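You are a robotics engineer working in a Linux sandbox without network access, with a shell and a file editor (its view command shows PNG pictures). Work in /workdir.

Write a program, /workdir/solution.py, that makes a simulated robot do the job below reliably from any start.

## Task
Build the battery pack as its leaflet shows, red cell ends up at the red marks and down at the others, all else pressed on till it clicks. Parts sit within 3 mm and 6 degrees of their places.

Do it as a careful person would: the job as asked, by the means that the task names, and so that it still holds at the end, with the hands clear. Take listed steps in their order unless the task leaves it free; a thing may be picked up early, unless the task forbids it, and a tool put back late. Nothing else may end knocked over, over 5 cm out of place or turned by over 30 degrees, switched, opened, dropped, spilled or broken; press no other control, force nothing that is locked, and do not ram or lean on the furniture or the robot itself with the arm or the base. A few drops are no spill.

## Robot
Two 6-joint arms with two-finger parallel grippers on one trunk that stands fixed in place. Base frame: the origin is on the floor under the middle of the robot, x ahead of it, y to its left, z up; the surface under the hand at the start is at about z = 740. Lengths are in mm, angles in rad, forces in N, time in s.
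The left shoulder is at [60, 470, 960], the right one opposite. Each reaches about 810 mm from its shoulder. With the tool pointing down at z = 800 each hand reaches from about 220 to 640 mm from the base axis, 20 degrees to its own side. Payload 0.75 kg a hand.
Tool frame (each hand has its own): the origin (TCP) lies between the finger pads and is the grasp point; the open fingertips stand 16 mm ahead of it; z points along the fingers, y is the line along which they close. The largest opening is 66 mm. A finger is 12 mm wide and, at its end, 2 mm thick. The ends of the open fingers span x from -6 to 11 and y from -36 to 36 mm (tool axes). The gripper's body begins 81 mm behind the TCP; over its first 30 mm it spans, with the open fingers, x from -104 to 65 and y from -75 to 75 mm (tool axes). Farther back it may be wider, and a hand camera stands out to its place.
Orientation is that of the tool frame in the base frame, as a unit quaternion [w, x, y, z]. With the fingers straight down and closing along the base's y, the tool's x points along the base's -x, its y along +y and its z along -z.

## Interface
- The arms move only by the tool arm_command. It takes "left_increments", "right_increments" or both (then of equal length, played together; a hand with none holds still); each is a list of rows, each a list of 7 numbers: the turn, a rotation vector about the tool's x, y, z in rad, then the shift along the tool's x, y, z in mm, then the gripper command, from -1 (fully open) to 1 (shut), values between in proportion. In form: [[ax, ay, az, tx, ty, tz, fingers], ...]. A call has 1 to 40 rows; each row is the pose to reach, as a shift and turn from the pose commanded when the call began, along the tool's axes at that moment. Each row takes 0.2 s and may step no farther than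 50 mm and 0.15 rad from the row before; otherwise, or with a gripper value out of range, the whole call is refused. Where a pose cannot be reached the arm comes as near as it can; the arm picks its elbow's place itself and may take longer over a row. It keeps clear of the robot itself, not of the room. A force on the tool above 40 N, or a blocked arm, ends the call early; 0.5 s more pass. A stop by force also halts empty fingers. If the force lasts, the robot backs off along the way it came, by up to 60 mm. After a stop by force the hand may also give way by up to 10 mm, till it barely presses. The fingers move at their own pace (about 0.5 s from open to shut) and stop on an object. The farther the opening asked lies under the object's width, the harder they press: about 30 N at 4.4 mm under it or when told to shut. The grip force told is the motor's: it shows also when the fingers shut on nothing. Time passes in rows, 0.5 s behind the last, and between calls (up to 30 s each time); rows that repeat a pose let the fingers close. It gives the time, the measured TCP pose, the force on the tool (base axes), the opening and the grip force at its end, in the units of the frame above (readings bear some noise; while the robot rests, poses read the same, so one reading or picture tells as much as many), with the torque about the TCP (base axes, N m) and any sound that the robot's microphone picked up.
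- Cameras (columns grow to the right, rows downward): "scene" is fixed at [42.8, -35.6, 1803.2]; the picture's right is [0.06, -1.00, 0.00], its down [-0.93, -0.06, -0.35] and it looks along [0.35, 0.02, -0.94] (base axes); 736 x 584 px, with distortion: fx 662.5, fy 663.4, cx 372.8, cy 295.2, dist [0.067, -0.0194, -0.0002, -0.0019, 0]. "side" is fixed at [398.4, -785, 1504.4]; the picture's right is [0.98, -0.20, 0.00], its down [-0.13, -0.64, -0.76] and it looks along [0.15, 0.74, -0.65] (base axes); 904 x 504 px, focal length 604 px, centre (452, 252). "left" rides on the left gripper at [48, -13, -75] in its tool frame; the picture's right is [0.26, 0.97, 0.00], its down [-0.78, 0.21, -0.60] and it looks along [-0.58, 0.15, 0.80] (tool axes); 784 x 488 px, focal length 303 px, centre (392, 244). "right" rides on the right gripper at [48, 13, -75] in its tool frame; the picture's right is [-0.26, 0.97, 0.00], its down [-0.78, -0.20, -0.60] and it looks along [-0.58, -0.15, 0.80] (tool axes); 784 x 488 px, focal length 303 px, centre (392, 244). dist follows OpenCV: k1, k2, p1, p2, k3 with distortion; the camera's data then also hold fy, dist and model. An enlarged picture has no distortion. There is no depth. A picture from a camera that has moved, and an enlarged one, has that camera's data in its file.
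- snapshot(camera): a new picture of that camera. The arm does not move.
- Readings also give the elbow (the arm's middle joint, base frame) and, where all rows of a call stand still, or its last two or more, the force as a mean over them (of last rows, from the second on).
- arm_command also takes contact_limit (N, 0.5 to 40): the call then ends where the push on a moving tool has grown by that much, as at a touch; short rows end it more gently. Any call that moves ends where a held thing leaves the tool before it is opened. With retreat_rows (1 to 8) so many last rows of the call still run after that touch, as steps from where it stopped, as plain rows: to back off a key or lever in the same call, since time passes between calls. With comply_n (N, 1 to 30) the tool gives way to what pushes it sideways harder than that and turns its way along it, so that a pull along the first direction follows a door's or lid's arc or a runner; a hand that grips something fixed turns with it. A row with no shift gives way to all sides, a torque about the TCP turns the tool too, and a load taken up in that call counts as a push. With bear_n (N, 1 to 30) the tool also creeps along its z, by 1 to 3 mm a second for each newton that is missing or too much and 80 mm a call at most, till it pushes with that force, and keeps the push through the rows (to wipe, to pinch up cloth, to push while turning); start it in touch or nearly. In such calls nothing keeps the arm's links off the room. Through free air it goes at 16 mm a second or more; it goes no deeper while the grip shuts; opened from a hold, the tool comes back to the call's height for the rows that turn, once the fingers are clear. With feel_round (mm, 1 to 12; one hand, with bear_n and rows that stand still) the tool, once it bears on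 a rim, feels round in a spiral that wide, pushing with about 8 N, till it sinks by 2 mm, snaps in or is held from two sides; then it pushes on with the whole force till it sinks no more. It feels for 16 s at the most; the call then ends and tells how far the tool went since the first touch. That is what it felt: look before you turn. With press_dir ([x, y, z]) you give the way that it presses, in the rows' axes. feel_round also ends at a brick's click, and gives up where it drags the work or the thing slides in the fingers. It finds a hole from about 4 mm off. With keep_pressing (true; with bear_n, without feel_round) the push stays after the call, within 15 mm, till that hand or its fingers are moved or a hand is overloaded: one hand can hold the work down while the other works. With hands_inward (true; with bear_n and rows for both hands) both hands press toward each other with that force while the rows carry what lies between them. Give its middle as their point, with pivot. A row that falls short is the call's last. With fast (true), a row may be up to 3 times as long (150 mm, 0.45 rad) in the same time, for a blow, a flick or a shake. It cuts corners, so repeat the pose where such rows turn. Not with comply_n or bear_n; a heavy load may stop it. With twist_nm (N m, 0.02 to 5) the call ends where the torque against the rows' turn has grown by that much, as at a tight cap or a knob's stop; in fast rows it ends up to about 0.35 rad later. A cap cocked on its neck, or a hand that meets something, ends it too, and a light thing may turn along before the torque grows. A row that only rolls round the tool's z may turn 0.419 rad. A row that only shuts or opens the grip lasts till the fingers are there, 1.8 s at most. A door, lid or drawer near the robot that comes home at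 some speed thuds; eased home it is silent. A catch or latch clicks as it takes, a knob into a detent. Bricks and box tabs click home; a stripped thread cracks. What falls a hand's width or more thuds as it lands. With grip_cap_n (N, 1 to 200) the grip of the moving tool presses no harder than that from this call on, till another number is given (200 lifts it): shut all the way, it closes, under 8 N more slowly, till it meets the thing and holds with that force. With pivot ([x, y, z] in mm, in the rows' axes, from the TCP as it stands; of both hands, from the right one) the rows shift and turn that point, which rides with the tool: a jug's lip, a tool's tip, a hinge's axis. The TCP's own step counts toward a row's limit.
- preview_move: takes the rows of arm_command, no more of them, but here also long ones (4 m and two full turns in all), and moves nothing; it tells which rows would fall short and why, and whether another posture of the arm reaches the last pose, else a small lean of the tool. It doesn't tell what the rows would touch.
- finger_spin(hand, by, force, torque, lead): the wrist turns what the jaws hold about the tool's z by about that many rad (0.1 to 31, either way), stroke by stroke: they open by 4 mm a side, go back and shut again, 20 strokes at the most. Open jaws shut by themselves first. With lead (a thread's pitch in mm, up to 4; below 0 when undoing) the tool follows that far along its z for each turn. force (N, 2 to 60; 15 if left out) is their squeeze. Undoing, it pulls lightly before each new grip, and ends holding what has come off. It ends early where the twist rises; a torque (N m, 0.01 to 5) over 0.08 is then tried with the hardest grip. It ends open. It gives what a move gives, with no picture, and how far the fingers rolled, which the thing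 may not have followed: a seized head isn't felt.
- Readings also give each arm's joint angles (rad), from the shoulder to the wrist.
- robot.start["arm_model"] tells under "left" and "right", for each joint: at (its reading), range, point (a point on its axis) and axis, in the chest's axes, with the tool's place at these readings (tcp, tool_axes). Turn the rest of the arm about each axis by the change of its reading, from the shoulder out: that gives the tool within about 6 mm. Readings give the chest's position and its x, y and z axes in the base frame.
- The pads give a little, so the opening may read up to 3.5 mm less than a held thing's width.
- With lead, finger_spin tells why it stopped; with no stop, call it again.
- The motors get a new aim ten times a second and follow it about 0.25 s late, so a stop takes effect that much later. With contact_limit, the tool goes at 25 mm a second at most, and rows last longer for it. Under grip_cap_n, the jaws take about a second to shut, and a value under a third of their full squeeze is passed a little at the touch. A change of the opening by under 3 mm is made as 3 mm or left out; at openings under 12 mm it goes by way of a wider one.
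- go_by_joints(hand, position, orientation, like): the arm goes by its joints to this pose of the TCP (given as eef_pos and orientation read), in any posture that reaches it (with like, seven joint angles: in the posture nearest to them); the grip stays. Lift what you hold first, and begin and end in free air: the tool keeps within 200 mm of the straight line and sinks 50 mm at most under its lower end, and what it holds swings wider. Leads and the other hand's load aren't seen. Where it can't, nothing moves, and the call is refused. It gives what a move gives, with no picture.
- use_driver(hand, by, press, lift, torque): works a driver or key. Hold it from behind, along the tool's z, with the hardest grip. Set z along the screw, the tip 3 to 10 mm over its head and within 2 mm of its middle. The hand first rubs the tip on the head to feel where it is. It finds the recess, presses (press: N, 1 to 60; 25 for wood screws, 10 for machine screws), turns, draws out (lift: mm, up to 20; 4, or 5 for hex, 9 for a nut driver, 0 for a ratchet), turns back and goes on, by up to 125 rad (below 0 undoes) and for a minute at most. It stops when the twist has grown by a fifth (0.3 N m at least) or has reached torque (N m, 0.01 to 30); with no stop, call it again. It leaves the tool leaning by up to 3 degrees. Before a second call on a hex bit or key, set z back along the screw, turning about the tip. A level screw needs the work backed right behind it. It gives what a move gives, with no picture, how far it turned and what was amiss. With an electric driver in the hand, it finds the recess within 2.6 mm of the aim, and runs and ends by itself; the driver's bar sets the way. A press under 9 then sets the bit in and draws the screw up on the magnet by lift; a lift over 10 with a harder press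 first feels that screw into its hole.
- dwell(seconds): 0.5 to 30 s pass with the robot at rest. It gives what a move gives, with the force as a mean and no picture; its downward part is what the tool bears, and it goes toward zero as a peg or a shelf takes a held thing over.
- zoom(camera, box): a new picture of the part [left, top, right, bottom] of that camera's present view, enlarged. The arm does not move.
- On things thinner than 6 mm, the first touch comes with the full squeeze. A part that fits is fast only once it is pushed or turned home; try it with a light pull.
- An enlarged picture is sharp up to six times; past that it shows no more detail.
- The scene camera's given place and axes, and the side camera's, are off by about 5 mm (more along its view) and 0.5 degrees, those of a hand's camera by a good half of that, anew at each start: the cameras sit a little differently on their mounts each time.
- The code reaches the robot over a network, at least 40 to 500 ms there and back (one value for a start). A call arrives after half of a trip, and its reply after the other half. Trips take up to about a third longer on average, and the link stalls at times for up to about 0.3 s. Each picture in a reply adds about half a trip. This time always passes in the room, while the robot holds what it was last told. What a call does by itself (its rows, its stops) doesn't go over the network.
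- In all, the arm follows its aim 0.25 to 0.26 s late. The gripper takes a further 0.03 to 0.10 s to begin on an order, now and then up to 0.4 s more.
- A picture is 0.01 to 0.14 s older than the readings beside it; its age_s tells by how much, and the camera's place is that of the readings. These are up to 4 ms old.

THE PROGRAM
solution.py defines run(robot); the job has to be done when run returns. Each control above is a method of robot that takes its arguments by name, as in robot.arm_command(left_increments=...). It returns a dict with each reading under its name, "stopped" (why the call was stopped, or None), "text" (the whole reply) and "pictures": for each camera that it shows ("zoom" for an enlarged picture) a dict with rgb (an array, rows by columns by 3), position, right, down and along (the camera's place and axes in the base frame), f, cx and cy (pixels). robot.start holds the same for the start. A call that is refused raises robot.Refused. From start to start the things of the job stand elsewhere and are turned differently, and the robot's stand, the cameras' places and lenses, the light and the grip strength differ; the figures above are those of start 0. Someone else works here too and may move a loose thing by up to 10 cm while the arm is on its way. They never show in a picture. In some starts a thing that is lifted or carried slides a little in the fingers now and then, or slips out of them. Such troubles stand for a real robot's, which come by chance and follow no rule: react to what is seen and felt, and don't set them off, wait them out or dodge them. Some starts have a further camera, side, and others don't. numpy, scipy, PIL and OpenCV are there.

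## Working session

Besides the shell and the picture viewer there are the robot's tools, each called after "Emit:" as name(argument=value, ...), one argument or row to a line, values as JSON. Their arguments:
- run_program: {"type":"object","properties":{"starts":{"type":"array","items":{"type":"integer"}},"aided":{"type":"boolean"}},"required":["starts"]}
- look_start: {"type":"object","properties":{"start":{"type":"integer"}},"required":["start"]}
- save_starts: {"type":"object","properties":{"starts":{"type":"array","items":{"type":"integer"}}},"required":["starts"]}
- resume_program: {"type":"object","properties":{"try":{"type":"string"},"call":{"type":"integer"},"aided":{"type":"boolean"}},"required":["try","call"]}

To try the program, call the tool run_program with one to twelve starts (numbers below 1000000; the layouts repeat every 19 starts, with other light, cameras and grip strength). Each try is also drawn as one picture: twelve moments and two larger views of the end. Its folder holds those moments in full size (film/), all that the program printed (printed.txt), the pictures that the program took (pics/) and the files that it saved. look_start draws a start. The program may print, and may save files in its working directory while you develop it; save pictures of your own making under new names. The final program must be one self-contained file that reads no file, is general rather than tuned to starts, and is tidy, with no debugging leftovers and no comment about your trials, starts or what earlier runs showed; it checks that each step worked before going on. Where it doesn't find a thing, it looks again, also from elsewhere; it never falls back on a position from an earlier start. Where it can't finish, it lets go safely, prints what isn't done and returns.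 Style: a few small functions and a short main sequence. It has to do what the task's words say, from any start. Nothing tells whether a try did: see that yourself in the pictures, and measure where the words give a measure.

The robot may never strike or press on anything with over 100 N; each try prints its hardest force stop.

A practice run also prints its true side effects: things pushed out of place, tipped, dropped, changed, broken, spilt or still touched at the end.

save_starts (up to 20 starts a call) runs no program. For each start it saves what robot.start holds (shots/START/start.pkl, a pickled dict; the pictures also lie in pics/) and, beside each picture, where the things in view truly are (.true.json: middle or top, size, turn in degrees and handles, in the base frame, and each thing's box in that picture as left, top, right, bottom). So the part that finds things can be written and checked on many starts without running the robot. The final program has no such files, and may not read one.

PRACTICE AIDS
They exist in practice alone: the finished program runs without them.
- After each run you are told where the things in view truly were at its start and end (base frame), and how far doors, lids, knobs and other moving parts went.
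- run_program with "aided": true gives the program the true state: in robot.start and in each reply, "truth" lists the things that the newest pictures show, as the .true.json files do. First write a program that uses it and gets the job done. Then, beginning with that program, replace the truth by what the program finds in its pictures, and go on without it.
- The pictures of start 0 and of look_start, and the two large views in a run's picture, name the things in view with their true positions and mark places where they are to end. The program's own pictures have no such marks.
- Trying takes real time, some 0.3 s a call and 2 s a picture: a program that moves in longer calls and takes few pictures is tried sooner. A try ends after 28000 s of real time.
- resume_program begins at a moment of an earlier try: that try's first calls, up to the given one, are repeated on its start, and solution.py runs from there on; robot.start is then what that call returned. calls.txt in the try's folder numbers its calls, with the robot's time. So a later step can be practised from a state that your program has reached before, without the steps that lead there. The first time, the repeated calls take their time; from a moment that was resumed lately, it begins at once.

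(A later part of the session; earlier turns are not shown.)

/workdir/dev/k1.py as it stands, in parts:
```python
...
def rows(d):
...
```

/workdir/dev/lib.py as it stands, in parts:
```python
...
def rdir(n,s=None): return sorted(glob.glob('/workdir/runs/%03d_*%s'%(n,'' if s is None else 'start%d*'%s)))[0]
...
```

Emit:
run_program(
  starts=[45,46,50,56],
)

```text
start 45: the program crashed; ended at 457 s after 391 calls; force stops 1, the hardest at 40 N; side effects: none; picture: runs/022_start45/film.png
truly, at the start (base frame, mm): battery cell middle [609.0, 176.0, 783.0], turned -105.0 degrees; battery cell middle [556.0, 40.0, 783.0], turned -90.0 degrees; battery cell middle [449.0, 67.0, 783.0], turned -149.0 degrees; battery cell middle [496.0, 232.0, 783.0], turned -90.0 degrees; battery cell middle [580.0, 74.0, 783.0], turned 168.0 degrees; battery cell middle [521.0, 154.0, 783.0], turned -95.0 degrees; battery cell middle [556.0, 136.0, 783.0], turned -90.0 degrees; battery cell middle [486.0, 17.0, 783.0], turned -57.0 degrees; battery cell middle [556.0, 232.0, 783.0], turned -90.0 degrees; battery cell middle [453.0, 169.0, 783.0], turned 176.0 degrees; protection board middle [466.0, -270.0, 767.0], turned -90.0 degrees; blade fuse middle [600.0, 230.0, 756.0], turned 52.0 degrees; terminal block middle [398.0, -35.0, 765.0], turned -95.0 degrees; charge gauge middle [454.0, 104.0, 759.0], turned -72.0 degrees; battery lid middle [573.0, -273.0, 781.0], turned -74.0 degrees; release button middle [367.0, -83.0, 758.0], turned -138.0 degrees
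truly, at the end (base frame, mm): battery cell middle [609.0, 176.0, 783.0], turned -105.0 degrees; battery cell middle [556.0, 40.0, 783.0], turned -90.0 degrees; battery cell middle [449.0, 67.0, 783.0], turned -149.0 degrees; battery cell middle [496.0, 232.0, 783.0], turned -90.0 degrees; battery cell middle [580.0, 74.0, 783.0], turned 168.0 degrees; battery cell middle [521.0, 154.0, 783.0], turned -95.0 degrees; battery cell middle [556.0, 136.0, 783.0], turned -90.0 degrees; battery cell middle [506.0, -36.0, 787.0], turned -73.0 degrees; battery cell middle [556.0, 232.0, 783.0], turned -90.0 degrees; battery cell middle [453.0, 169.0, 783.0], turned 176.0 degrees; protection board middle [516.0, -77.0, 827.0], turned -90.0 degrees; blade fuse middle [516.0, -43.0, 835.0], turned 92.0 degrees; terminal block middle [519.0, -75.0, 847.0], turned -90.0 degrees; charge gauge middle [516.0, -111.0, 838.0], turned -91.0 degrees; battery lid middle [557.0, -339.0, 781.0], turned -75.0 degrees; release button middle [367.0, -83.0, 758.0], turned -138.0 degrees
off [ 0.1 -0.1  0.5] [-0.3 -0.1  0.1] 0.8239390715131393
off [0. 0. 0.] [-0.1  1.  -0.9] 0.6863223881508762
off [-1.4 -0.8  3.4] [-0.  -0.2 -0.2] 0.778552823822515
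off [-1.7  2.3 -0.6] [-1.6 -1.   1.6] 0.23552028968691024
off [ 0.3  0.6 -0.6] [ 0.1 -0.1 -0.4] 0.7503592995587341
Traceback (most recent call last):
  File "solution.py", line 1257, in run
    try: dev_main(robot)
         ~~~~~~~~^^^^^^^
  File "solution.py", line 1297, in dev_main
    plan=job.take(lambda:job.plan([t for t in job.loose if t.kind is kind and (kind is not CELL or t.T[2,2]*seat[2,2]>-.5)],job.holder.T@seat))
  File "solution.py", line 1159, in take
    self.locate(thing, view)
    ~~~~~~~~~~~^^^^^^^^^^^^^
  File "solution.py", line 1272, in g
    try: r=f(*a,**k)
           ~^^^^^^^^
  File "solution.py", line 1101, in locate
    raise Setback(f"the {kind.name} is not where it was")
<run_path>.Setback: the lid is not where it was

start 46: the program crashed; ended at 211 s after 203 calls; force stops 0; side effects: none; picture: runs/022_start46/film.png
truly, at the start (base frame, mm): battery cell middle [598.0, 288.0, 783.0], turned 139.0 degrees; battery cell middle [556.0, 140.0, 783.0], turned -90.0 degrees; battery cell middle [515.0, 205.0, 783.0], turned 106.0 degrees; battery cell middle [496.0, 332.0, 783.0], turned -90.0 degrees; battery cell middle [584.0, 193.0, 783.0], turned 167.0 degrees; battery cell middle [471.0, 233.0, 783.0], turned 24.0 degrees; battery cell middle [556.0, 236.0, 783.0], turned -90.0 degrees; battery cell middle [450.0, 138.0, 783.0], turned -6.0 degrees; battery cell middle [556.0, 332.0, 783.0], turned -90.0 degrees; battery cell middle [496.0, 284.0, 783.0], turned -90.0 degrees; protection board middle [466.0, -170.0, 767.0], turned -90.0 degrees; blade fuse middle [293.0, -103.0, 750.0], turned -5.0 degrees; terminal block middle [355.0, 244.0, 765.0], turned 42.0 degrees; charge gauge middle [372.0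, 356.0, 759.0], turned 88.0 degrees; battery lid middle [338.0, 3.0, 781.0], turned -108.0 degrees; release button middle [443.0, -10.0, 758.0], turned 134.0 degrees
truly, at the end (base frame, mm): battery cell middle [598.0, 288.0, 783.0], turned 139.0 degrees; battery cell middle [556.0, 140.0, 783.0], turned -90.0 degrees; battery cell middle [515.0, 205.0, 783.0], turned 106.0 degrees; battery cell middle [496.0, 332.0, 783.0], turned -90.0 degrees; battery cell middle [584.0, 193.0, 783.0], turned 167.0 degrees; battery cell middle [471.0, 233.0, 783.0], turned 24.0 degrees; battery cell middle [556.0, 236.0, 783.0], turned -90.0 degrees; battery cell middle [450.0, 138.0, 783.0], turned -6.0 degrees; battery cell middle [556.0, 332.0, 783.0], turned -90.0 degrees; battery cell middle [500.0, 60.0, 787.0], turned 12.0 degrees; protection board middle [610.0, 32.0, 757.0], turned -128.0 degrees; blade fuse middle [293.0, -103.0, 750.0], turned -5.0 degrees; terminal block middle [355.0, 244.0, 765.0], turned 42.0 degrees; charge gauge middle [372.0, 356.0, 759.0], turned 86.0 degrees; battery lid middle [338.0, 3.0, 781.0], turned -108.0 degrees; release button middle [443.0, -10.0, 758.0], turned 134.0 degrees
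off [-0.8  0.1  0.3] [ 0.3 -0.   0. ] 0.8520175712817252
off [-3.1 -1.  -0.6] [-0.   0.1 -0.6] 0.21777792993491593
Traceback (most recent call last):
  File "solution.py", line 1257, in run
    try: dev_main(robot)
         ~~~~~~~~^^^^^^^
  File "solution.py", line 1297, in dev_main
    plan=job.take(lambda:job.plan([t for t in job.loose if t.kind is kind and (kind is not CELL or t.T[2,2]*seat[2,2]>-.5)],job.holder.T@seat))
  File "solution.py", line 1159, in take
    self.locate(thing, view)
    ~~~~~~~~~~~^^^^^^^^^^^^^
  File "solution.py", line 1272, in g
    try: r=f(*a,**k)
           ~^^^^^^^^
  File "solution.py", line 1101, in locate
    raise Setback(f"the {kind.name} is not where it was")
<run_path>.Setback: the fuse is not where it was

start 50: the program crashed; ended at 295 s after 217 calls; force stops 0; side effects: pack terminal is still touched; pack terminal does not stay where it was left; picture: runs/022_start50/film.png
truly, at the start (base frame, mm): battery cell middle [612.0, 217.0, 783.0], turned -18.0 degrees; battery cell middle [556.0, 90.0, 783.0], turned -90.0 degrees; battery cell middle [463.0, 149.0, 783.0], turned 34.0 degrees; battery cell middle [496.0, 282.0, 783.0], turned -90.0 degrees; battery cell middle [595.0, 116.0, 783.0], turned 28.0 degrees; battery cell middle [465.0, 199.0, 783.0], turned -16.0 degrees; battery cell middle [556.0, 186.0, 783.0], turned -90.0 degrees; battery cell middle [428.0, 89.0, 783.0], turned -177.0 degrees; battery cell middle [556.0, 282.0, 783.0], turned -90.0 degrees; battery cell middle [496.0, 234.0, 783.0], turned -90.0 degrees; protection board middle [466.0, -220.0, 767.0], turned -90.0 degrees; blade fuse middle [322.0, -62.0, 756.0], turned -90.0 degrees; terminal block middle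 [313.0, 26.0, 765.0], turned 151.0 degrees; charge gauge middle [616.0, 286.0, 759.0], turned 18.0 degrees; battery lid middle [540.0, -305.0, 781.0], turned 86.0 degrees; release button middle [444.0, -59.0, 758.0], turned -160.0 degrees
truly, at the end (base frame, mm): battery cell middle [612.0, 217.0, 783.0], turned -18.0 degrees; battery cell middle [556.0, 90.0, 783.0], turned -90.0 degrees; battery cell middle [463.0, 149.0, 783.0], turned 34.0 degrees; battery cell middle [496.0, 282.0, 783.0], turned -90.0 degrees; battery cell middle [595.0, 116.0, 783.0], turned 28.0 degrees; battery cell middle [465.0, 199.0, 783.0], turned -16.0 degrees; battery cell middle [556.0, 186.0, 783.0], turned -90.0 degrees; battery cell middle [428.0, 89.0, 783.0], turned -177.0 degrees; battery cell middle [556.0, 282.0, 783.0], turned -90.0 degrees; battery cell middle [501.0, 12.0, 787.0], turned 39.0 degrees; protection board middle [511.0, -32.0, 832.0], turned -91.0 degrees; blade fuse middle [322.0, -62.0, 756.0], turned -90.0 degrees; terminal block middle [511.0, -32.0, 875.0], turned 89.0 degrees; charge gauge middle [616.0, 286.0, 759.0], turned 18.0 degrees; battery lid middle [540.0, -305.0, 781.0], turned 86.0 degrees; release button middle [444.0, -59.0, 758.0], turned -160.0 degrees
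off [ 0.2  0.1 -0.2] [ 0.3 -0.2 -0.2] 0.7982644608582571
off [ 0.9 -0.7  0. ] [ 0.5 -0.4  1.2] 0.2670811116215505
off [-1.6  0.4  1.4] [-0.5 -0.7 -1. ] 0.2862544791970659
Traceback (most recent call last):
  File "solution.py", line 1257, in run
    try: dev_main(robot)
         ~~~~~~~~^^^^^^^
  File "solution.py", line 1299, in dev_main
    if plan.final: job.insert(plan)
                   ~~~~~~~~~~^^^^^^
  File "solution.py", line 1206, in insert
    grip = self.find_grip(self.view_pack(arm, thing), thing, grip)
                          ~~~~~~~~~~~~~~^^^^^^^^^^^^
  File "solution.py", line 1125, in view_pack
    raise Setback("the holder is not where it was")
<run_path>.Setback: the holder is not where it was

start 56: the program crashed; ended at 130 s after 124 calls; force stops 0; side effects: none; picture: runs/022_start56/film.png
truly, at the start (base frame, mm): battery cell middle [598.0, 234.0, 783.0], turned 97.0 degrees; battery cell middle [556.0, 90.0, 783.0], turned -90.0 degrees; battery cell middle [496.0, 138.0, 783.0], turned -90.0 degrees; battery cell middle [496.0, 282.0, 783.0], turned -90.0 degrees; battery cell middle [595.0, 123.0, 783.0], turned 138.0 degrees; battery cell middle [496.0, 186.0, 783.0], turned -90.0 degrees; battery cell middle [556.0, 186.0, 783.0], turned -90.0 degrees; battery cell middle [424.0, 38.0, 783.0], turned 118.0 degrees; battery cell middle [556.0, 282.0, 783.0], turned -90.0 degrees; battery cell middle [432.0, 207.0, 783.0], turned -134.0 degrees; protection board middle [466.0, -220.0, 767.0], turned -90.0 degrees; blade fuse middle [366.0, -136.0, 756.0], turned -6.0 degrees; terminal block middle [329.0, 130.0, 765.0], turned 59.0 degrees; charge gauge middle [603.0, 170.0, 759.0], turned -87.0 degrees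; battery lid middle [354.0, -54.0, 781.0], turned 150.0 degrees; release button middle [328.0, -146.0, 758.0], turned -108.0 degrees
truly, at the end (base frame, mm): battery cell middle [598.0, 234.0, 783.0], turned 97.0 degrees; battery cell middle [556.0, 90.0, 783.0], turned -90.0 degrees; battery cell middle [496.0, 138.0, 783.0], turned -90.0 degrees; battery cell middle [496.0, 282.0, 783.0], turned -90.0 degrees; battery cell middle [595.0, 123.0, 783.0], turned 138.0 degrees; battery cell middle [496.0, 186.0, 783.0], turned -90.0 degrees; battery cell middle [556.0, 186.0, 783.0], turned -90.0 degrees; battery cell middle [492.0, 19.0, 827.0], turned 57.0 degrees; battery cell middle [556.0, 282.0, 783.0], turned -90.0 degrees; battery cell middle [432.0, 207.0, 783.0], turned -134.0 degrees; protection board middle [466.0, -220.0, 767.0], turned -90.0 degrees; blade fuse middle [366.0, -136.0, 756.0], turned -6.0 degrees; terminal block middle [329.0, 130.0, 765.0], turned 59.0 degrees; charge gauge middle [603.0, 170.0, 759.0], turned -83.0 degrees; battery lid middle [354.0, -54.0, 781.0], turned 150.0 degrees; release button middle [328.0, -146.0, 758.0], turned -108.0 degrees
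Traceback (most recent call last):
  File "solution.py", line 1257, in run
    try: dev_main(robot)
         ~~~~~~~~^^^^^^^
  File "solution.py", line 1299, in dev_main
    if plan.final: job.insert(plan)
                   ~~~~~~~~~~^^^^^^
  File "solution.py", line 1214, in insert
    views = self.view_pack(arm, thing)
  File "solution.py", line 1125, in view_pack
    raise Setback("the holder is not where it was")
<run_path>.Setback: the holder is not where it was
```

```bash
cd /workdir; for s in 45; do echo == $s; cut -c1-330 runs/022_start$s/dev.txt; done
```

```text
== 45
64 [('li', 579, -270, 783), ('bo', 472, -268, 769), ('ce', 455, 174, 784), ('ce', 490, 22, 784), ('ce', 452, 72, 784), ('ce', 613, 183, 784), ('ce', 524, 160, 784), ('ce', 585, 80, 784), ('ce', 559, 239, 784), ('ce', 560, 142, 784), ('ce', 498, 238, 784), ('ce', 560, 45, 784), ('te', 402, -32, 766), ('fu', 603, 237, 756), ('ga',
67 locate cell q0.88 [489.4  20.6 783.6]
71  lower 3 [ 0.1 -0.  -0.4] [ -0.5   0.2 -27. ] [0.6, 0.1, 2.8]
77  lower 5 [ 0.4 -0.8  0.3] [ 1.   0.6 -0.1] [-7.5, -8.0, 1.4]
78  fingers 0 16.8
80 plan True 6.995579318178926
85 grip q0.87 moved [ 0.4  1.  -2.7] [ 0.1  0.8 -0.8] holder [514.9 -77.3] -89.6 [84, 85]
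89  lower 4 [ 0.4 -0.3  0.2] [  2.2   0.8 -48.9] [-2.1, -4.1, 0.7]
91 grip q0.88 moved [-0.1 -0.1  2.3] [ 0.1 -0.1  0.4] holder [515.2 -77.4] -89.6 [90, 91]
106  lower 15 [ 0.   0.5 -0.1] [-1.6 -1.2 -0.4] [-1.0, -1.5, 4.3]
107  fingers 26.4 26.9
115 locate board q0.84 [ 469.1 -266.6  767.4]
118  lower 2 [0.  0.2 0. ] [  0.1   0.1 -26.7] [-1.7, -0.3, 2.4]
127  lower 8 [-0.3 -0.2  0.1] [ 0.  -0.4 -0.5] [-1.9, -0.5, 7.2]
128  fingers 0 20.6
130 plan True 7.107248336772402
134 grip q0.72 moved [0.6 0.2 0.7] [-1.  -0.8  1. ] holder [515.4 -76.2] -90.2 [133, 134]
136  lower 2 [0.1 0.1 0.4] [ -2.    1.3 -17.6] [1.5, 2.0, 1.9]
138 grip q0.69 moved [-0.4 -0.2 -0.3] [ 0.   0.1 -0.3] holder [515.7 -76.7] -90.4 [137, 138]
147  lower 9 [-1.2  0.5 -0.1] [-2.  -2.  -4.5] [0.9, -0.5, 14.1]
150  press 3 True [([512.4, -83.8, 838.4], [-2.8, -3.9, 16.2]), ([511.3, -85.0, 833.1], [3.9, 0.5, 18.7]), ([511.7, -84.8, 833.0], [-1.1, -1.3, 10.9])]
151  fingers 29 28.8
158 locate fuse q0.89 [598.7 235.3 757.6]
161  lower 2 [-0. -0. -0.] [  0.6   0.3 -26. ] [-2.7, 1.7, 2.3]
169  lower 7 [-0.   0.3 -0.2] [-0.5  0.  -0.6] [2.3, -1.2, 4.7]
170  fingers 0 17.8
172 plan False 2.0805461931919274
174 grip q0.80 moved [-1.2 -0.8 -0.2] [0.2 0.4 0.6] holder [517.1 -74.7] -90.1 [174]
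188  lower 14 [ 0.8  0.6 -0.3] [-1.7  3.5 -1.9] [-2.3, 4.0, 12.9]
189  fingers 27 26.9
194 locate fuse q0.95 [357.8  28.5 757.6]
198  lower 3 [-0.2  0.1 -0.2] [  1.3  -0.9 -27. ] [0.9, 1.0, 3.1]
206  lower 7 [-0.2  0.1 -0.1] [0.5 0.5 0.1] [-3.4, -4.5, 2.7]
207  fingers 0 17.8
209 plan True 5.686154363646333
214 grip q0.65 moved [4.4 0.2 1.7] [ 1.9 -0.9 -0. ] holder [517.6 -75.4] -90.2 [213, 214]
217  lower 3 [ 0.5  0.3 -0. ] [  0.8   1.1 -13.9] [-5.7, -7.5, 3.5]
219 grip q0.67 moved [-4.5 -0.2  1.4] [-0.1  0.4  0.2] holder [517.5 -75.2] -90.3 [218, 219]
229  lower 10 [ 0.1 -0.3 -0.2] [-0.9 -0.3 -7. ] [-6.0, -8.2, 13.3]
234  press 5 True [([505.2, -32.1, 865.9], [-6.5, -8.2, 17.6]), ([505.7, -31.8, 865.8], [-6.7, -9.0, 23.3]), ([506.0, -31.7, 865.7], [-3.7, -2.4, 26.0]), ([505.4, -31.9, 858.5], [1.1, -2.6, 25.1]), ([504.7, -32.0, 858.5], [2.9, 2.2, 6.4])]
235  fingers 27 26.9
243 locate terminal block q0.97 [400.8 -31.6 765.8]
247  lower 3 [ 0.1 -0.2 -0.4] [  1.6  -1.7 -28.2] [-1.8, -1.4, 2.1]
255  lower 7 [-0.6 -0.4  0.2] [ 0.5 -0.6 -0.6] [-0.1, -0.7, 2.9]
256  fingers 0 28.8
258 plan True 7.103011030196645
263 grip q0.67 moved [0.9 1.  0.1] [-0.7  0.4 -0.6] holder [519.1 -74.3] -90.0 [262, 263]
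266  lower 3 [ 0.3  0.  -0.1] [  1.1  -0.6 -14.4] [-1.4, -1.1, 2.0]
268 grip q0.81 moved [-0.3 -2.1  0.2] [ 0.2 -0.2  1. ] holder [519.1 -73.5] -90.0 [267, 268]
282  lower 14 [-1.1  0.6  0.4] [-2.2 -2.3 -7.4] [-1.3, -1.5, 7.0]
289  press 7 False [([516.1, -81.2, 855.9], [0.4, 1.5, 13.3]), ([516.0, -81.2, 855.9], [-0.3, 0.4, 16.4]), ([516.1, -81.3, 856.0], [-4.6, -4.1, 17.6]), ([515.9, -81.4, 856.0], [13.0, 8.7, 25.5]), ([515.7, -81.5, 856.0], [12.0, 8.5, 29.5]), ([515.6, -81.5, 855.8], [6.0, 5.6, 33.0]), ([515.7, -81.4, 855.5], [8.9, 6.5, 2.7])]
290  fingers 38 37.8
297 locate gauge q0.92 [454.4 107.2 758.1]
302  lower 4 [0.3 0.4 0.2] [ -1.5   1.6 -29.9] [0.9, -1.0, 3.0]
310  lower 7 [ 0.4 -0.7  0.2] [ 1.  -0.6  1.7] [-7.2, 6.7, 3.0]
311  fingers 0 22.9
313 plan False 4.4003128989483455
316 grip q0.77 moved [-0.3  0.6 -0.3] [ 0.7 -0.1 -0.8] holder [518.7 -73.9] -90.1 [317]
326  lower 10 [-0.5 -0.3  0.2] [ 0.1 -2.2 -0.1] [-6.7, 9.8, 2.8]
327  fingers 32 31.7
333 locate gauge q0.90 [404.8  -0.8 758.8]
338  lower 4 [ 0.3 -0.2 -0.1] [  0.9   1.9 -25.2] [-2.0, -3.1, 2.4]
352  lower 13 [-0.2  0.2  0.2] [-0.4 -1.5 -0.6] [-3.8, -7.5, 9.3]
353  fingers 0 22.9
355 plan True 6.4003128989483455
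360 grip q0.70 moved [ 0.1  1.  -0.6] [ 1.3  3.5 -2.1] holder [519.6 -74.9] -90.2 [360, 361]
363  lower 3 [ 0.1 -0.7 -0.3] [  3.1  -1.1 -15.9] [-9.0, -3.5, 3.2]
365 grip q0.78 moved [ 0.1 -0.3  0.3] [-0.4 -0.6 -0.1] holder [518.9 -74.4] -90.2 [365, 366]
378  lower 13 [ 0.2 -0.3  0.6] [-1.  -0.2 -7.2] [-8.9, -5.7, 8.9]
382  press 4 True [([508.0, -111.3, 850.4], [-2.9, -4.2, 12.2]), ([507.3, -111.2, 849.7], [-6.3, -4.1, 16.9]), ([506.8, -110.8, 844.2], [3.3, 1.1, 15.4]), ([506.0, -111.1, 844.2], [1.7, 1.0, 0.4])]
383  fingers 32 31.7
390 locate SETBACK the lid is not where it was
```

```bash
cd /workdir; for s in 46 50 56; do echo == $s; cut -c1-200 runs/022_start$s/dev.txt | tail -n +2; done
```

```text
== 46
73 locate cell q0.81 [519.6 203.2 783.7]
75 locate cell q0.81 [501.3 282.3 783.6]
79  lower 3 [-0.2 -0.3  0.2] [  1.4   0.8 -25.9] [1.2, 0.0, 3.3]
86  lower 6 [ 0.1 -0.4  0.1] [ 2.1 -0.3  0.6] [-3.9, 0.9, 2.4]
87  fingers 0 16.7
89 plan True 7.104720345152796
94 grip q0.70 moved [-0.5 -0.5  0.3] [-0.8  0.6  1.1] holder [511.7  18.6] -90.9 [93, 94]
99  lower 5 [-0.1  0.1 -0.3] [  0.6   0.4 -47. ] [1.5, -1.5, 2.9]
101 grip q0.84 moved [ 0.6  0.1 -2.5] [-0.  -1.1 -1.9] holder [511.5  18.9] -90.8 [100, 101]
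117  lower 16 [0.2 0.2 0.7] [-1.   2.2 -0.4] [-0.7, 0.6, 6.0]
118  fingers 26.4 27.0
125 locate board q0.87 [ 465.5 -171.6  767.8]
128  lower 2 [ 0.2 -0.1 -0.1] [ -0.1   0.8 -28.5] [-3.9, -2.4, 3.2]
136  lower 7 [0.  0.1 0.4] [-1.1 -0.7 -0.4] [-1.4, -0.9, 2.6]
137  fingers 0 20.5
139 plan True 6.585827656842865
143 grip q0.62 moved [0.9 0.2 0.3] [-1.2 -0.8  0.4] holder [514.5  15.6] -90.5 [142, 143]
144  lower 1 [-0.   0.4  0.1] [ -1.7  -0.3 -18.3] [-1.9, -1.7, 1.6]
146 grip q0.58 moved [ 0.5 -0.  -0.1] [-0.1  0.  -0.1] holder [514.7  15.4] -90.4 [145, 146]
155  lower 9 [-0.6 -0.2  0. ] [-1.5 -1.3 -4.7] [-0.5, -1.0, 7.5]
163  press 8 False [([510.5, 20.0, 840.2], [-3.5, -1.6, 11.6]), ([510.6, 20.0, 840.1], [3.9, 2.1, 14.3]), ([510.6, 20.0, 840.1], [-1.2, 0.2, 19.0]), ([510.7, 20.0, 840.0], [2.1, 2.0, 22.6]), ([510.7, 
164  fingers 29 28.5
172 locate fuse q0.68 [ 292.2 -102.8  749.6]
175  lower 2 [ 0.2 -0.1 -0.2] [  0.8   0.8 -61.4] [-2.0, -6.2, 1.8]
177  lower 1 [1.6 1.5 0.3] [  0.1   0.6 -59. ] [-1.9, -3.6, 2.1]
178  fingers 0 0.0
180 plan False 2.8783880593291116
182 grip q0.20 moved [-0.9  2.  -0.3] [12.3  6.3  1.9] holder [514.2  15.4] -90.2 [182]
197  lower 15 [-0.6 -0.1 -0.3] [-1.2 -0.  -1. ] [-8.8, -2.0, 22.1]
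198  fingers 29 27.7
203 locate SETBACK the fuse is not where it was
== 50
76 locate cell q0.77 [492.6 235.3 784.9]
79  lower 2 [ 0.1  0.2 -0.1] [  0.7   0.1 -29.6] [2.0, -0.3, 3.0]
88  lower 8 [ 0.5 -0.3 -0.2] [ 0.6 -0.1  0.3] [-1.7, 0.3, 2.6]
89  fingers 0 16.9
91 plan True 7.049438311301097
96 grip q0.71 moved [-0.4  0.4  0.1] [ 0.2 -3.2  0.8] holder [507.8 -29.8] -89.8 [95, 96]
101  lower 5 [ 0.3 -0.1  0. ] [ -0.5   0.4 -47. ] [1.4, -1.7, 2.7]
103 grip q0.85 moved [-0.1 -0.3  3.6] [ 0.4 -0.5 -0.5] holder [508.1 -29.4] -89.1 [102, 103]
114  lower 11 [-0.3 -0.3 -0. ] [-0.4 -1.   0.9] [0.0, -1.1, 2.1]
115  fingers 26.4 26.7
122 locate board q0.74 [ 465.9 -219.6  767.3]
125  lower 2 [-0.  -0.1 -0.1] [  0.3  -0.  -26.4] [-1.5, -0.3, 2.5]
134  lower 8 [-0.1  0.2  0.1] [-0.1 -0.2 -0.3] [-2.0, -0.7, 5.8]
135  fingers 0 20.4
137 plan True 6.967019574078401
141 grip q0.37 moved [4.  0.2 0.5] [ 1.2 -3.5 -2. ] holder [511.2 -28.9] -89.7 [140, 141]
142  lower 1 [ 1.  -1.5  0.8] [-0.5  4.4 -7.2] [11.5, 8.0, -0.7]
144 grip q0.65 moved [-4.  -0.3 -0.1] [0.5 0.1 1.6] holder [510.8 -28.9] -89.7 [143, 144]
147  lower 3 [-0.1  3.2  0.3] [-2.1  1.4 -5.5] [-9.1, -8.6, 11.8]
155  press 8 False [([512.4, -35.4, 847.0], [-4.9, -4.4, 15.4]), ([512.4, -35.3, 846.9], [5.4, 2.7, 20.1]), ([512.4, -35.3, 846.9], [6.3, 4.9, 24.2]), ([512.3, -35.4, 846.9], [2.3, 1.1, 28.2]), ([512.
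156  fingers 29 28.6
164 locate fuse q0.92 [320.  -61.3 758.3]
167  lower 2 [ 0.1 -0.2 -0.1] [  0.9   1.1 -55.6] [-0.9, -3.8, 2.3]
169  lower 1 [-0.6  1.  -0.3] [  1.4   1.1 -57. ] [-1.4, -3.3, 2.9]
170  fingers 0 0.0
172 plan True 5.559689162767571
176 grip q0.40 moved [-11.5  -0.1   0.9] [-2.9 -1.8 18.8] holder [509.9 -29.6] -90.6 [175, 176]
176  lower 0 [  1.1 -12.2   0.1] [10.   0.6 -0.8] [-4.5, -10.2, 2.9]
178 grip q0.38 moved [-1.1 -0.1  0.6] [ 0.1 -0.4 -0. ] holder [510.  -29.6] -90.5 [177, 178]
182  lower 4 [  0.7 -13.2   0.9] [ 9.8 -0.8 -0. ] [-0.3, -0.8, 3.1]
190  press 8 False [([442.6, -1.3, 864.4], [-0.3, 0.5, 2.5]), ([440.3, -3.4, 854.1], [-0.4, 0.7, 2.3]), ([437.5, -5.0, 844.8], [-0.6, -2.2, 2.7]), ([434.9, -7.2, 836.9], [-0.2, 0.4, 3.1]), ([432.0, -1
191  fingers 27 27.0
198 locate terminal block q0.88 [311.4  27.2 765.7]
202  lower 3 [ 0.  -0.2 -0.1] [  0.1   0.4 -28.7] [0.4, -0.8, 3.2]
209  lower 6 [ 0.1 -0.   0.2] [ 0.2  0.6 -0.1] [-4.2, -5.5, 2.5]
210  fingers 0 28.8
212 plan True 6.644322453417424
== 56
76 locate cell q0.77 [429.8  27.7 784.1]
78 locate cell q0.77 [428.7  26.7 785.6]
82  lower 3 [-0.1  0.1 -0.1] [ -0.9   0.4 -26.9] [2.5, 1.0, 1.9]
91  lower 8 [ 0.1 -0.5  0.1] [1.5 0.5 1.6] [-5.0, -2.7, 2.2]
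92  fingers 0 16.8
94 plan True 7.049653318697757
98 grip q0.70 moved [1.8 1.  1. ] [1.  4.3 0.7] holder [508.6 -31.6] -89.7 [97, 98]
103  lower 5 [ 0.   0.3 -0.3] [  0.4  -0.2 -47.9] [1.3, 1.0, 2.7]
105 grip q0.54 moved [ 0.5 -1.2  0.2] [0.9 1.1 0.9] holder [509.2 -32.2] -90.0 [104, 105]
119  lower 14 [0.3 0.1 0. ] [  0.4  -0.1 -38.9] [0.7, 0.7, 8.7]
120  fingers 26.4 26.9
```

```bash
cd /workdir; awk '($1>=92&&$1<=106)||($1>=139&&$1<=147)||($1>=220&&$1<=229)||($1>=269&&$1<=282)' runs/022_start45/sink.txt | cut -c1-120; echo; awk '$1>=173&&$1<=177' runs/022_start46/sink.txt | cut -c1-120; cd dev; python g.py 22:46 171 177 | cut -c1-200
```

```text
92 [ 0.5 -0.3  2.5] [  2.4   0.9 -48.5] drop 2.8 R F [1.0, 0.4, 2.5] 
93 [ 0.1  0.4 -0.1] [  0.7  -2.2 -46. ] drop 2.0  F [0.2, 0.6, 2.2] 
94 [-0.   0.5  0. ] [ -1.5  -0.6 -44.4] drop 2.0  F [-2.2, -3.2, 1.1] 
95 [ 0.5  0.4 -0.1] [ -1.3   1.1 -41. ] drop 0.0  F [-1.9, -1.6, 0.7] 
96 [0.4 0.3 0. ] [ -0.7   1.  -40.1] drop 0.0  F [-1.7, -0.4, 1.1] 
97 [ 0.1 -0.1 -0.3] [  1.1  -0.4 -39.1] drop 0.0  F [-2.4, -3.0, 2.2] 
98 [ 0.2 -0.1 -0.3] [  1.3   0.1 -38.9] drop 0.0  F [1.5, 1.1, 2.1] 
99 [ 0.3 -0.1 -0.2] [  1.2   0.2 -38.9] drop 0.0  F [-3.6, -2.2, 2.1] 
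100 [ 0.3  0.1 -0.4] [  1.1   0.1 -38.8] drop 0.0  F [-3.4, -2.9, 1.9] 
101 [ 0.5  0.4 -0.3] [ -0.5   0.2 -39.2] drop 2.0  F [-5.5, -7.6, 0.1] 
102 [0. 0. 0.] [  0.    0.  -36.8] drop 20.0  F [-0.2, -0.4, 2.7] 
103 [0. 0. 0.] [  0.    0.  -18.6] drop 12.4  F [0.5, 0.8, 2.0] 
104 [0. 0. 0.] [ 0.   0.  -6.9] drop 4.6  F [-0.1, 0.2, 2.9] 
105 [0. 0. 0.] [ 0.   0.  -2.8] drop 2.0  F [0.9, 1.0, 3.4] 
106 [0. 0. 0.] [ 0.   0.  -1.2] drop 1.4  F [-1.0, -1.5, 4.3] 
139 [-0.1  0.6 -0.1] [ -1.5   0.8 -17.9] drop 2.4  F [1.6, 0.7, 3.6] 
140 [-0.5  0.5 -0.5] [  0.   -0.3 -16.7] drop 2.0  F [1.6, 0.9, 2.9] 
141 [-0.5  0.4 -0.6] [  0.4  -0.3 -14.9] drop 2.0  F [1.6, 0.4, 3.2] 
142 [-0.4  0.4 -0.5] [  0.3  -0.4 -12.4] drop 2.0  F [0.2, 0.2, 2.5] 
143 [-0.4  0.4 -0.6] [ 0.2 -0.5 -9.9] drop 2.0  F [-2.8, -2.2, 1.3] 
144 [0. 0. 0.] [ 0.   0.  -6.7] drop 4.5  F [-1.9, -1.9, 5.6] 
145 [0. 0. 0.] [ 0.   0.  -5.1] drop 3.4  F [-0.7, -0.4, 6.4] 
146 [0. 0. 0.] [ 0.   0.  -4.9] drop 3.3  F [1.1, -0.5, 11.1] 
147 [0. 0. 0.] [ 0.   0.  -4.6] drop 3.1  F [0.9, -0.5, 14.1] 
220 [ 0.7 -4.3  1.2] [  1.1   1.2 -13.7] drop 2.0 R F [1.6, -0.2, 2.6] 
221 [-1.2 -0.3  0. ] [ -3.4  -1.9 -15.9] drop 2.6  F [-1.1, 0.1, 1.5] 
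222 [-0.7 -0.9  0.2] [ -1.5  -0.8 -11.5] drop 0.0  F [-1.6, -3.7, 3.8] 
223 [-0.5 -1.5  0.3] [-0.1  0.1 -7.8] drop 2.0 R F [-1.0, 0.2, 3.9] 
224 [-0.2 -0.5  0.1] [-0.8 -0.  -7.5] drop 2.0  F [-0.8, 0.0, 5.7] 
225 [-0.3 -0.1 -0.1] [-0.9 -0.1 -7.3] drop 0.0  F [0.1, -1.0, 5.8] 
226 [-0.2 -0.1 -0.1] [-0.8 -0.  -7.3] drop 0.0  F [-2.4, -6.4, 9.8] 
227 [-0.1 -0.1 -0.2] [-0.8 -0.  -7.3] drop 2.0  F [-2.9, -4.0, 10.1] 
228 [0. 0. 0.] [ 0.   0.  -7.1] drop 2.0  F [-5.1, -8.0, 12.3] 
229 [0. 0. 0.] [ 0.  0. -7.] drop 2.0  F [-6.0, -8.2, 13.3] 
269 [-1.8  0.3  0. ] [  1.   -0.3 -13.5] drop 2.0 R F [-10.6, -7.7, -0.2] 
270 [ 0.  -0.1  0.6] [-0.3  4.1 -7.9] drop 0.0  F [-10.1, -8.7, 0.5] 
271 [0.  0.2 0.4] [-0.5  1.8 -9.5] drop 0.0  F [-11.7, -7.0, -0.4] 
272 [-0.6 -0.3  0.4] [ 1.1 -1.4 -9.8] drop 0.0  F [-10.2, -7.0, 0.2] 
273 [-0.6 -0.3  0.4] [ 0.9 -1.5 -9.8] drop 0.0  F [2.8, 2.8, 1.9] 
274 [-0.5  0.1  0.5] [-0.3 -1.1 -8.9] drop 0.0  F [-7.2, -6.1, -0.3] 
275 [0.  0.  0.4] [-0.5  1.3 -7.8] drop 0.0  F [-1.2, -0.5, 2.0] 
276 [0.  0.  0.4] [-0.5  1.3 -7.8] drop 0.0  F [-4.2, -4.3, 1.4] 
277 [0.  0.  0.5] [-0.6  1.3 -7.7] drop 0.0  F [2.1, 0.8, 0.9] 
278 [-0.7  0.   0.1] [-0.  -1.1 -8.4] drop 2.0  F [-3.0, -1.2, 1.2] 
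279 [-0.7 -0.1  0.1] [ 0.1 -1.2 -8.3] drop 2.0  F [-0.5, -0.8, 2.8] 
280 [0. 0. 0.] [ 0.   0.  -8.3] drop 2.0  F [0.5, 1.4, 3.1] 
281 [0. 0. 0.] [ 0.   0.  -7.3] drop 2.0  F [-0.5, 0.3, 6.8] 
282 [0. 0. 0.] [ 0.   0.  -7.4] drop 2.0  F [-1.3, -1.5, 7.0] 

174 [ 1.5 -0.6  0.4] [  2.5   7.2 -70.9] drop 20.0 R F [-1.6, -3.0, 2.6] 
175 [ 0.  -0.1 -0.2] [  0.8   0.9 -61.5] drop 20.0 R F [-2.0, -6.2, 1.8] 
177 [1.6 1.5 0.3] [  0.2   0.7 -59. ] drop 19.7 R F [-1.9, -3.6, 2.1] 
171 go r 174.7 at [243.4 -91.2 831.4] dc [ 0  0  0  0  0  0] dq [ 0  0  0  0  0  0] lag [  0 -32   5  -7  -3   6] F [ 2  8 -5] w 28.5  
172 zoom right 
173 ar r 176.4 at [273.4 -97.7 833.8] dc [-79  10 -18 -22 -33 -56] dq [-78  -5  -2 -23 -34 -50] lag [  0 -18 -10  -5  -2  -2] F [-2 -4  0] w 28.5  R
174 ar r 177.6 at [274.5 -91.7 824.3] dc [ -1  61  -1 -53 -54  74] dq [  0  25   0 -37 -38  47] lag [ -1  17 -11 -21 -20  27] F [-2 -3  3] w 28.5  R
175 ar r 178.4 at [274.5 -91.6 824.2] dc [  0  52  -1 -35 -30  56] dq [ 0  1 -1  1  1 -3] lag [ -1  69 -10 -57 -50  85] F [-2 -6  2] w 28.5  R
176 zoom right 
177 ar r 179.5 at [274.6 -91.5 824.2] dc [-14  31  18 -17 -72  40] dq [ 0  0 -1  0  0  0] lag [ -15   99    8  -74 -122  124] F [-2 -4  2] w 28.5  R
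```

```bash
cd /workdir/dev; python g.py 22:45 92 106 | cut -c1-200;  python g.py 22:45 269 282 | cut -c1-200
```

```text
92 ar r 118.5 at [498.2 -34.7 865.9] dc [ 0  0  0  0  0  0] dq [ 0  0  0  0  0  0] lag [ -5 -11   0   4 -11  -8] F [ 1  0  2] w 16.8  R
93 ar r 119.4 at [500.3 -36.4 864.2] dc [ 0  3  2 -8 -1  6] dq [-5  1  4  1 -9 -2] lag [ 0 -8 -1 -6 -3  3] F [ 0  1  2] w 16.8  R
94 ar r 120.3 at [500.2 -37.5 860.9] dc [ 0  3  2  3 -1 -1] dq [ 0  5  0 -5  3 -1] lag [  0 -10   1   3  -5   0] F [-2 -3  1] w 16.8  R
95 ar r 121.2 at [499.8 -37.5 860.0] dc [ 0  0  0  7  0 -5] dq [ 0  1  1  3 -1  1] lag [  0 -12   1   6  -6  -5] F [-2 -2  1] w 16.8  R
96 ar r 122.2 at [498.4 -36.4 858.9] dc [ 0  1  0  5 -1 -3] dq [ -1   1   1  15  -3 -13] lag [  0 -11  -3   0  -2   1] F [-2  0  1] w 16.8  R
97 ar r 123.1 at [498.2 -36.8 858.7] dc [ 0  0  0 -5 -1  3] dq [ 0 -1  2 -3  0  2] lag [  0 -11  -3  -5  -4   5] F [-2 -3  2] w 16.8  R
98 ar r 124.0 at [498.2 -36.8 858.7] dc [ 0  0  0 -4 -2  3] dq [ 1  1 -1 -2  2  2] lag [ -2 -11  -3  -8  -6   5] F [ 2  1  2] w 16.8  R
99 ar r 124.9 at [498.2 -36.7 858.6] dc [ 0  0  0 -4 -3  3] dq [ 0 -1  2 -2 -4  0] lag [ -2 -11  -3  -9  -8   8] F [-4 -2  2] w 16.8  R
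100 ar r 125.8 at [499.4 -36.6 859.1] dc [ 0  0  0 -4 -2  2] dq [  1   2  -3 -10   0   6] lag [ -2 -11  -3  -2  -9   5] F [-3 -3  2] w 16.8  R
101 ar r 126.7 at [498.7 -36.0 856.7] dc [ 0  3  2  1 -4  0] dq [ 0  4 -1  4 -2 -2] lag [ -3 -13  -1  -1 -10   3] F [-6 -8  0] w 16.8  R
102 ar r 127.8 at [499.4 -34.6 838.3] dc [  0  29  17 -16 -44  22] dq [ -1  28  15  -9 -50  16] lag [ -2 -12   4 -14  -7  14] F [ 0  0  3] w 16.8  
103 ar r 128.9 at [499.6 -34.6 826.6] dc [  0  19   8 -11 -26  14] dq [  0  19   6  -9 -24  12] lag [  0 -12   6 -16  -9  16] F [ 0  1  2] w 16.8  
104 ar r 129.8 at [499.6 -35.4 822.5] dc [ 0  7  3 -4 -9  5] dq [-1  5  5 -4 -9  7] lag [  0 -10   5 -13  -9  13] F [ 0  0  3] w 16.8  
105 ar r 130.8 at [499.9 -35.4 820.9] dc [ 0  3  1 -2 -4  2] dq [ 0  4 -2 -3 -1  3] lag [  0 -10   4 -13  -9  16] F [ 1  1  3] w 16.8  
106 ar r 131.7 at [500.0 -35.2 820.1] dc [ 0  2  1 -1 -3  2] dq [ 0  1  2 -4 -4  3] lag [  0 -10   5 -14  -9  15] F [-1 -2  4] w 16.8  
269 ar r 320.0 at [514.7 -87.2 856.7] dc [ 0  0  0  0  0  0] dq [ 0  0  0  0  0  0] lag [  3  -4 -24  -4  12   3] F [-11  -8   0] w 28.8  R
270 ar r 320.9 at [514.8 -84.9 858.3] dc [ 0  0  0 14 -5 -6] dq [ 4  1 -7 -4  0  4] lag [  0  -7 -14  13   2  -6] F [-10  -9   0] w 28.8  R
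271 ar r 321.8 at [513.4 -82.0 858.4] dc [ 0  0  0  6 -1 -3] dq [ 1  4 -5 15  3 -2] lag [  0 -11  -9   6  -2  -6] F [-12  -7   0] w 28.8  R
272 ar r 322.7 at [513.5 -81.9 858.4] dc [ 0  0  0 -6 -1  3] dq [ 0  1 -1  0  1  0] lag [  0 -11  -9  -2  -2  -4] F [-10  -7   0] w 28.8  R
273 ar r 323.6 at [514.5 -82.2 857.6] dc [ 0  0  0 -6  0  3] dq [ 0 -1  4 -5 -9  0] lag [  0 -11 -10  -4   4  -1] F [ 3  3  2] w 28.8  R
274 ar r 324.5 at [514.9 -84.4 856.6] dc [ 0  0  0 -3  2  1] dq [-1  2 -3 -9  7  1] lag [  0 -12 -10   4   2  -2] F [-7 -6  0] w 28.8  R
275 ar r 325.4 at [514.9 -84.4 856.6] dc [ 0  1  0  5 -1 -2] dq [ 0  0  0  0  0  0] lag [  0 -11 -10   7   1  -4] F [-1  0  2] w 28.8  R
276 ar r 326.3 at [515.0 -84.4 856.5] dc [ 0  0  0  5 -1 -2] dq [ 0  0  0  0  0  2] lag [  0 -11 -10  12   0  -6] F [-4 -4  1] w 28.8  R
277 ar r 327.2 at [514.3 -82.3 857.0] dc [ 0  0  0  5  0 -2] dq [  0  -1   3  14  -6 -14] lag [  0 -11 -10   3   3   4] F [ 2  1  1] w 28.8  R
278 ar r 328.1 at [514.3 -82.2 856.9] dc [ 0  2  3 -3 -3  0] dq [ 0  3 -4  1  4  0] lag [ 0 -9 -7  0  0  4] F [-3 -1  1] w 28.8  R
279 ar r 329.0 at [514.8 -81.8 856.9] dc [ 0  2  3 -3 -3  0] dq [ 1 -1  3 -3 -7  3] lag [ 0 -7 -5 -3  1  3] F [ 0 -1  3] w 28.8  R
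280 ar r 329.9 at [515.2 -81.7 855.9] dc [ 0  2  3  1 -5 -2] dq [ 0  1  1  1 -4 -2] lag [ 0 -5 -6 -2  4  2] F [ 0  1  3] w 28.8  
281 ar r 330.8 at [515.7 -81.4 856.0] dc [ 0  2  3  1 -5 -2] dq [ 0 -1  2  2 -5  0] lag [ 0 -2 -3 -2  2  2] F [ 0  0  7] w 28.8  
282 ar r 331.9 at [516.1 -81.2 855.9] dc [ 0  2  3  1 -5 -2] dq [ 0 -1  3  2 -6 -2] lag [ 0  0  0 -3  1  1] F [-1 -2  7] w 28.8  
```

```bash
cd /workdir/dev; cat x13.py; cat > k2.py <<'E'
from k1 import *
np.set_printoptions(precision=1,sign=' ',floatmode='fixed')
D=[]
for s in (45,46,50):
    R=list(rows(rdir(22,s)));D+=[r for r in R if r[5][2]>9 and r[6][0,3]>480 and abs(r[3]).max()<.09]
lag=np.array([r[3] for r in D]);tau=np.array([r[4] for r in D]);print(len(D))
for i in range(6):
    a=np.polyfit(lag[:,i],tau[:,i],1);b=np.polyfit(tau[:,i],lag[:,i],1);print(i,'%.0f %.0f  res %.2f Nm; lag sd %.1f'%(a[0],1/b[0],np.std(tau[:,i]-np.polyval(a,lag[:,i])),1000*lag[:,i].std()))
for n,h,q,lag,tau,F,T in rows(rdir(22,45)):
    if 93<=n<=106 or 270<=n<=282: print(n,'lag',lag*1000,'tau',np.array2string(tau,precision=2))
E
python k2.py
```

```text
def nudge(A,step,point,hold=0):
    at=apply(A.aim,point);A.glide(pose(step[:3],at+step[3:])@pose(at=-at)@A.aim,10,hold)
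def dev_main(robot):
    job=load(robot,'/workdir/runs/010_start1/state73.pkl');h=job.heights();H=job.holder.T;rng=np.random.default_rng(1);P=TIP+[8,0,10]
    for A in job.arms:
      for k,(head,lean,roll,z) in enumerate(((50,35,0,100),(50,35,180,110),(20,45,0,130),(80,45,180,100),(80,40,0,120),(30,50,180,125))):
        T=hand_pose(apply(H,(rng.uniform(-40,40),rng.uniform(-10,10),z+10)),-A.side*head*DEG,lean*DEG,roll*DEG*.85)
        if A.ease(T)<0 or A.ease(raised(T,60))<0: log('skip',k);continue
        A.travel(raised(T,60),h);A.move(raised(T,45));out=[]
        for n in range(20):
            miss=A.miss(T,P);left=-miss[5];out.append('%.1f:%.1f,%.1f/%.1f'%(left,*miss[3:5],norm(miss[:3])/DEG))
            if left<.6: break
            nudge(A,np.r_[miss[:3]*(norm(miss[:3])>.6*DEG and left>12),.8*miss[3:5],-min(max(left/3.5,2),left)],P)
        log(A.hand[0],k,'%.2f'%A.ease(T),' '.join(out));A.move(raised(T,60))
      A.travel(A.home,h)
38
0 98 1382  res 0.63 Nm; lag sd 1.8
1 283 291  res 1.02 Nm; lag sd 20.6
2 271 317  res 1.75 Nm; lag sd 15.7
3 70 72  res 0.26 Nm; lag sd 24.2
4 141 173  res 0.98 Nm; lag sd 14.6
5 5 44  res 0.09 Nm; lag sd 6.2
93 lag [-0.4 -6.3 -3.9 -3.2 -0.2 -1.7] tau [-0.17  1.20  0.77  0.13  0.08  0.07]
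94 lag [-0.6 -9.0 -1.7  4.5 -3.6 -2.2] tau [ 0.41  0.46 -0.51  0.03 -0.44 -0.01]
95 lag [-0.4 -9.7 -2.8  8.4 -2.9 -7.7] tau [-0.15  0.26 -0.36 -0.03 -0.29  0.02]
96 lag [ 0.2 -9.1 -4.0 -2.3 -1.2  2.0] tau [-0.58  0.58  0.05 -0.04 -0.08  0.04]
97 lag [-0.2 -8.5 -5.7 -4.3 -2.3  3.2] tau [ 0.30  0.99 -0.25  0.10 -0.50  0.00]
98 lag [-0.8 -9.2 -4.4 -6.1 -6.7  4.5] tau [ 0.25  1.30  1.11  0.06  0.30 -0.07]
99 lag [-1.2 -8.5 -6.8 -7.8 -5.5  7.5] tau [-0.53  0.82 -0.42 -0.26 -0.56 -0.09]
100 lag [ -1.9 -10.0  -4.0  -1.5  -7.2   3.6] tau [-0.11  0.55 -0.72 -0.17 -0.79 -0.08]
101 lag [ -2.3 -11.4  -1.6  -5.2  -9.6   5.4] tau [ 0.97 -0.93 -2.63  0.02 -1.72  0.00]
102 lag [ -1.3 -10.8   1.2 -12.1  -3.8  11.1] tau [ 0.15  1.46  0.71  0.01 -0.01 -0.06]
103 lag [ -1.0 -10.6   3.3 -13.6  -5.9  13.2] tau [-0.08  1.17  0.81  0.02  0.14 -0.02]
104 lag [ -0.1  -8.1   0.5 -13.7  -5.9  11.6] tau [-0.06  1.64  0.91 -0.02  0.09 -0.06]
105 lag [ -0.4  -8.8   3.5 -12.4  -9.4  11.4] tau [ 0.06  2.11  1.46  0.06  0.32 -0.08]
106 lag [-0.8 -7.6  2.7 -9.8 -8.0  9.7] tau [ 0.31  2.10  0.70  0.04 -0.28 -0.05]
270 lag [ -0.2  -5.3 -15.8  13.9   2.5  -6.5] tau [ 0.08 -0.91 -3.10  0.47 -2.40  0.05]
271 lag [ -1.1  -9.1 -10.8   5.5  -1.6  -7.2] tau [-1.32 -1.48 -3.47  0.09 -2.53  0.02]
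272 lag [-1.1 -9.4 -9.5 -0.6 -2.8 -4.9] tau [-0.76 -1.07 -3.03  0.11 -2.33  0.00]
273 lag [ -1.4  -8.6 -13.7  -2.2   5.5  -2.4] tau [-0.24  1.33  1.43 -0.32  0.60 -0.02]
274 lag [ -0.3 -10.7 -10.8   3.2   0.6  -2.4] tau [ 0.02 -0.97 -2.34  0.18 -1.65  0.01]
275 lag [ -0.3  -9.7 -10.8   8.1   0.0  -4.5] tau [-0.28  0.84  0.12 -0.01 -0.40  0.00]
276 lag [ -0.3 -10.1 -10.3  13.4  -0.5  -8.2] tau [ 0.27  0.10 -1.18  0.27 -1.21  0.05]
277 lag [  0.2  -9.0 -13.7   4.2   5.4   3.3] tau [ 0.37  0.61  0.70  0.12  0.31  0.05]
278 lag [ 0.6 -9.3 -6.6  0.1 -1.9  2.8] tau [-0.66  0.26 -0.54 -0.26 -0.73 -0.02]
279 lag [-0.7 -5.7 -6.5  0.3  1.7 -0.1] tau [ 0.16  1.42  0.55 -0.16 -0.23 -0.05]
280 lag [-0.4 -4.8 -5.1 -0.1  1.3  0.0] tau [-0.51  1.82  1.19 -0.33  0.15  0.02]
281 lag [-0.0 -1.7 -4.5 -1.0  1.8 -1.2] tau [-0.40  3.81  1.98 -0.36 -0.05  0.02]
282 lag [ 0.3  1.5 -4.9 -1.9  2.8 -0.8] tau [ 0.19  3.93  1.78 -0.19 -0.16 -0.01]
```

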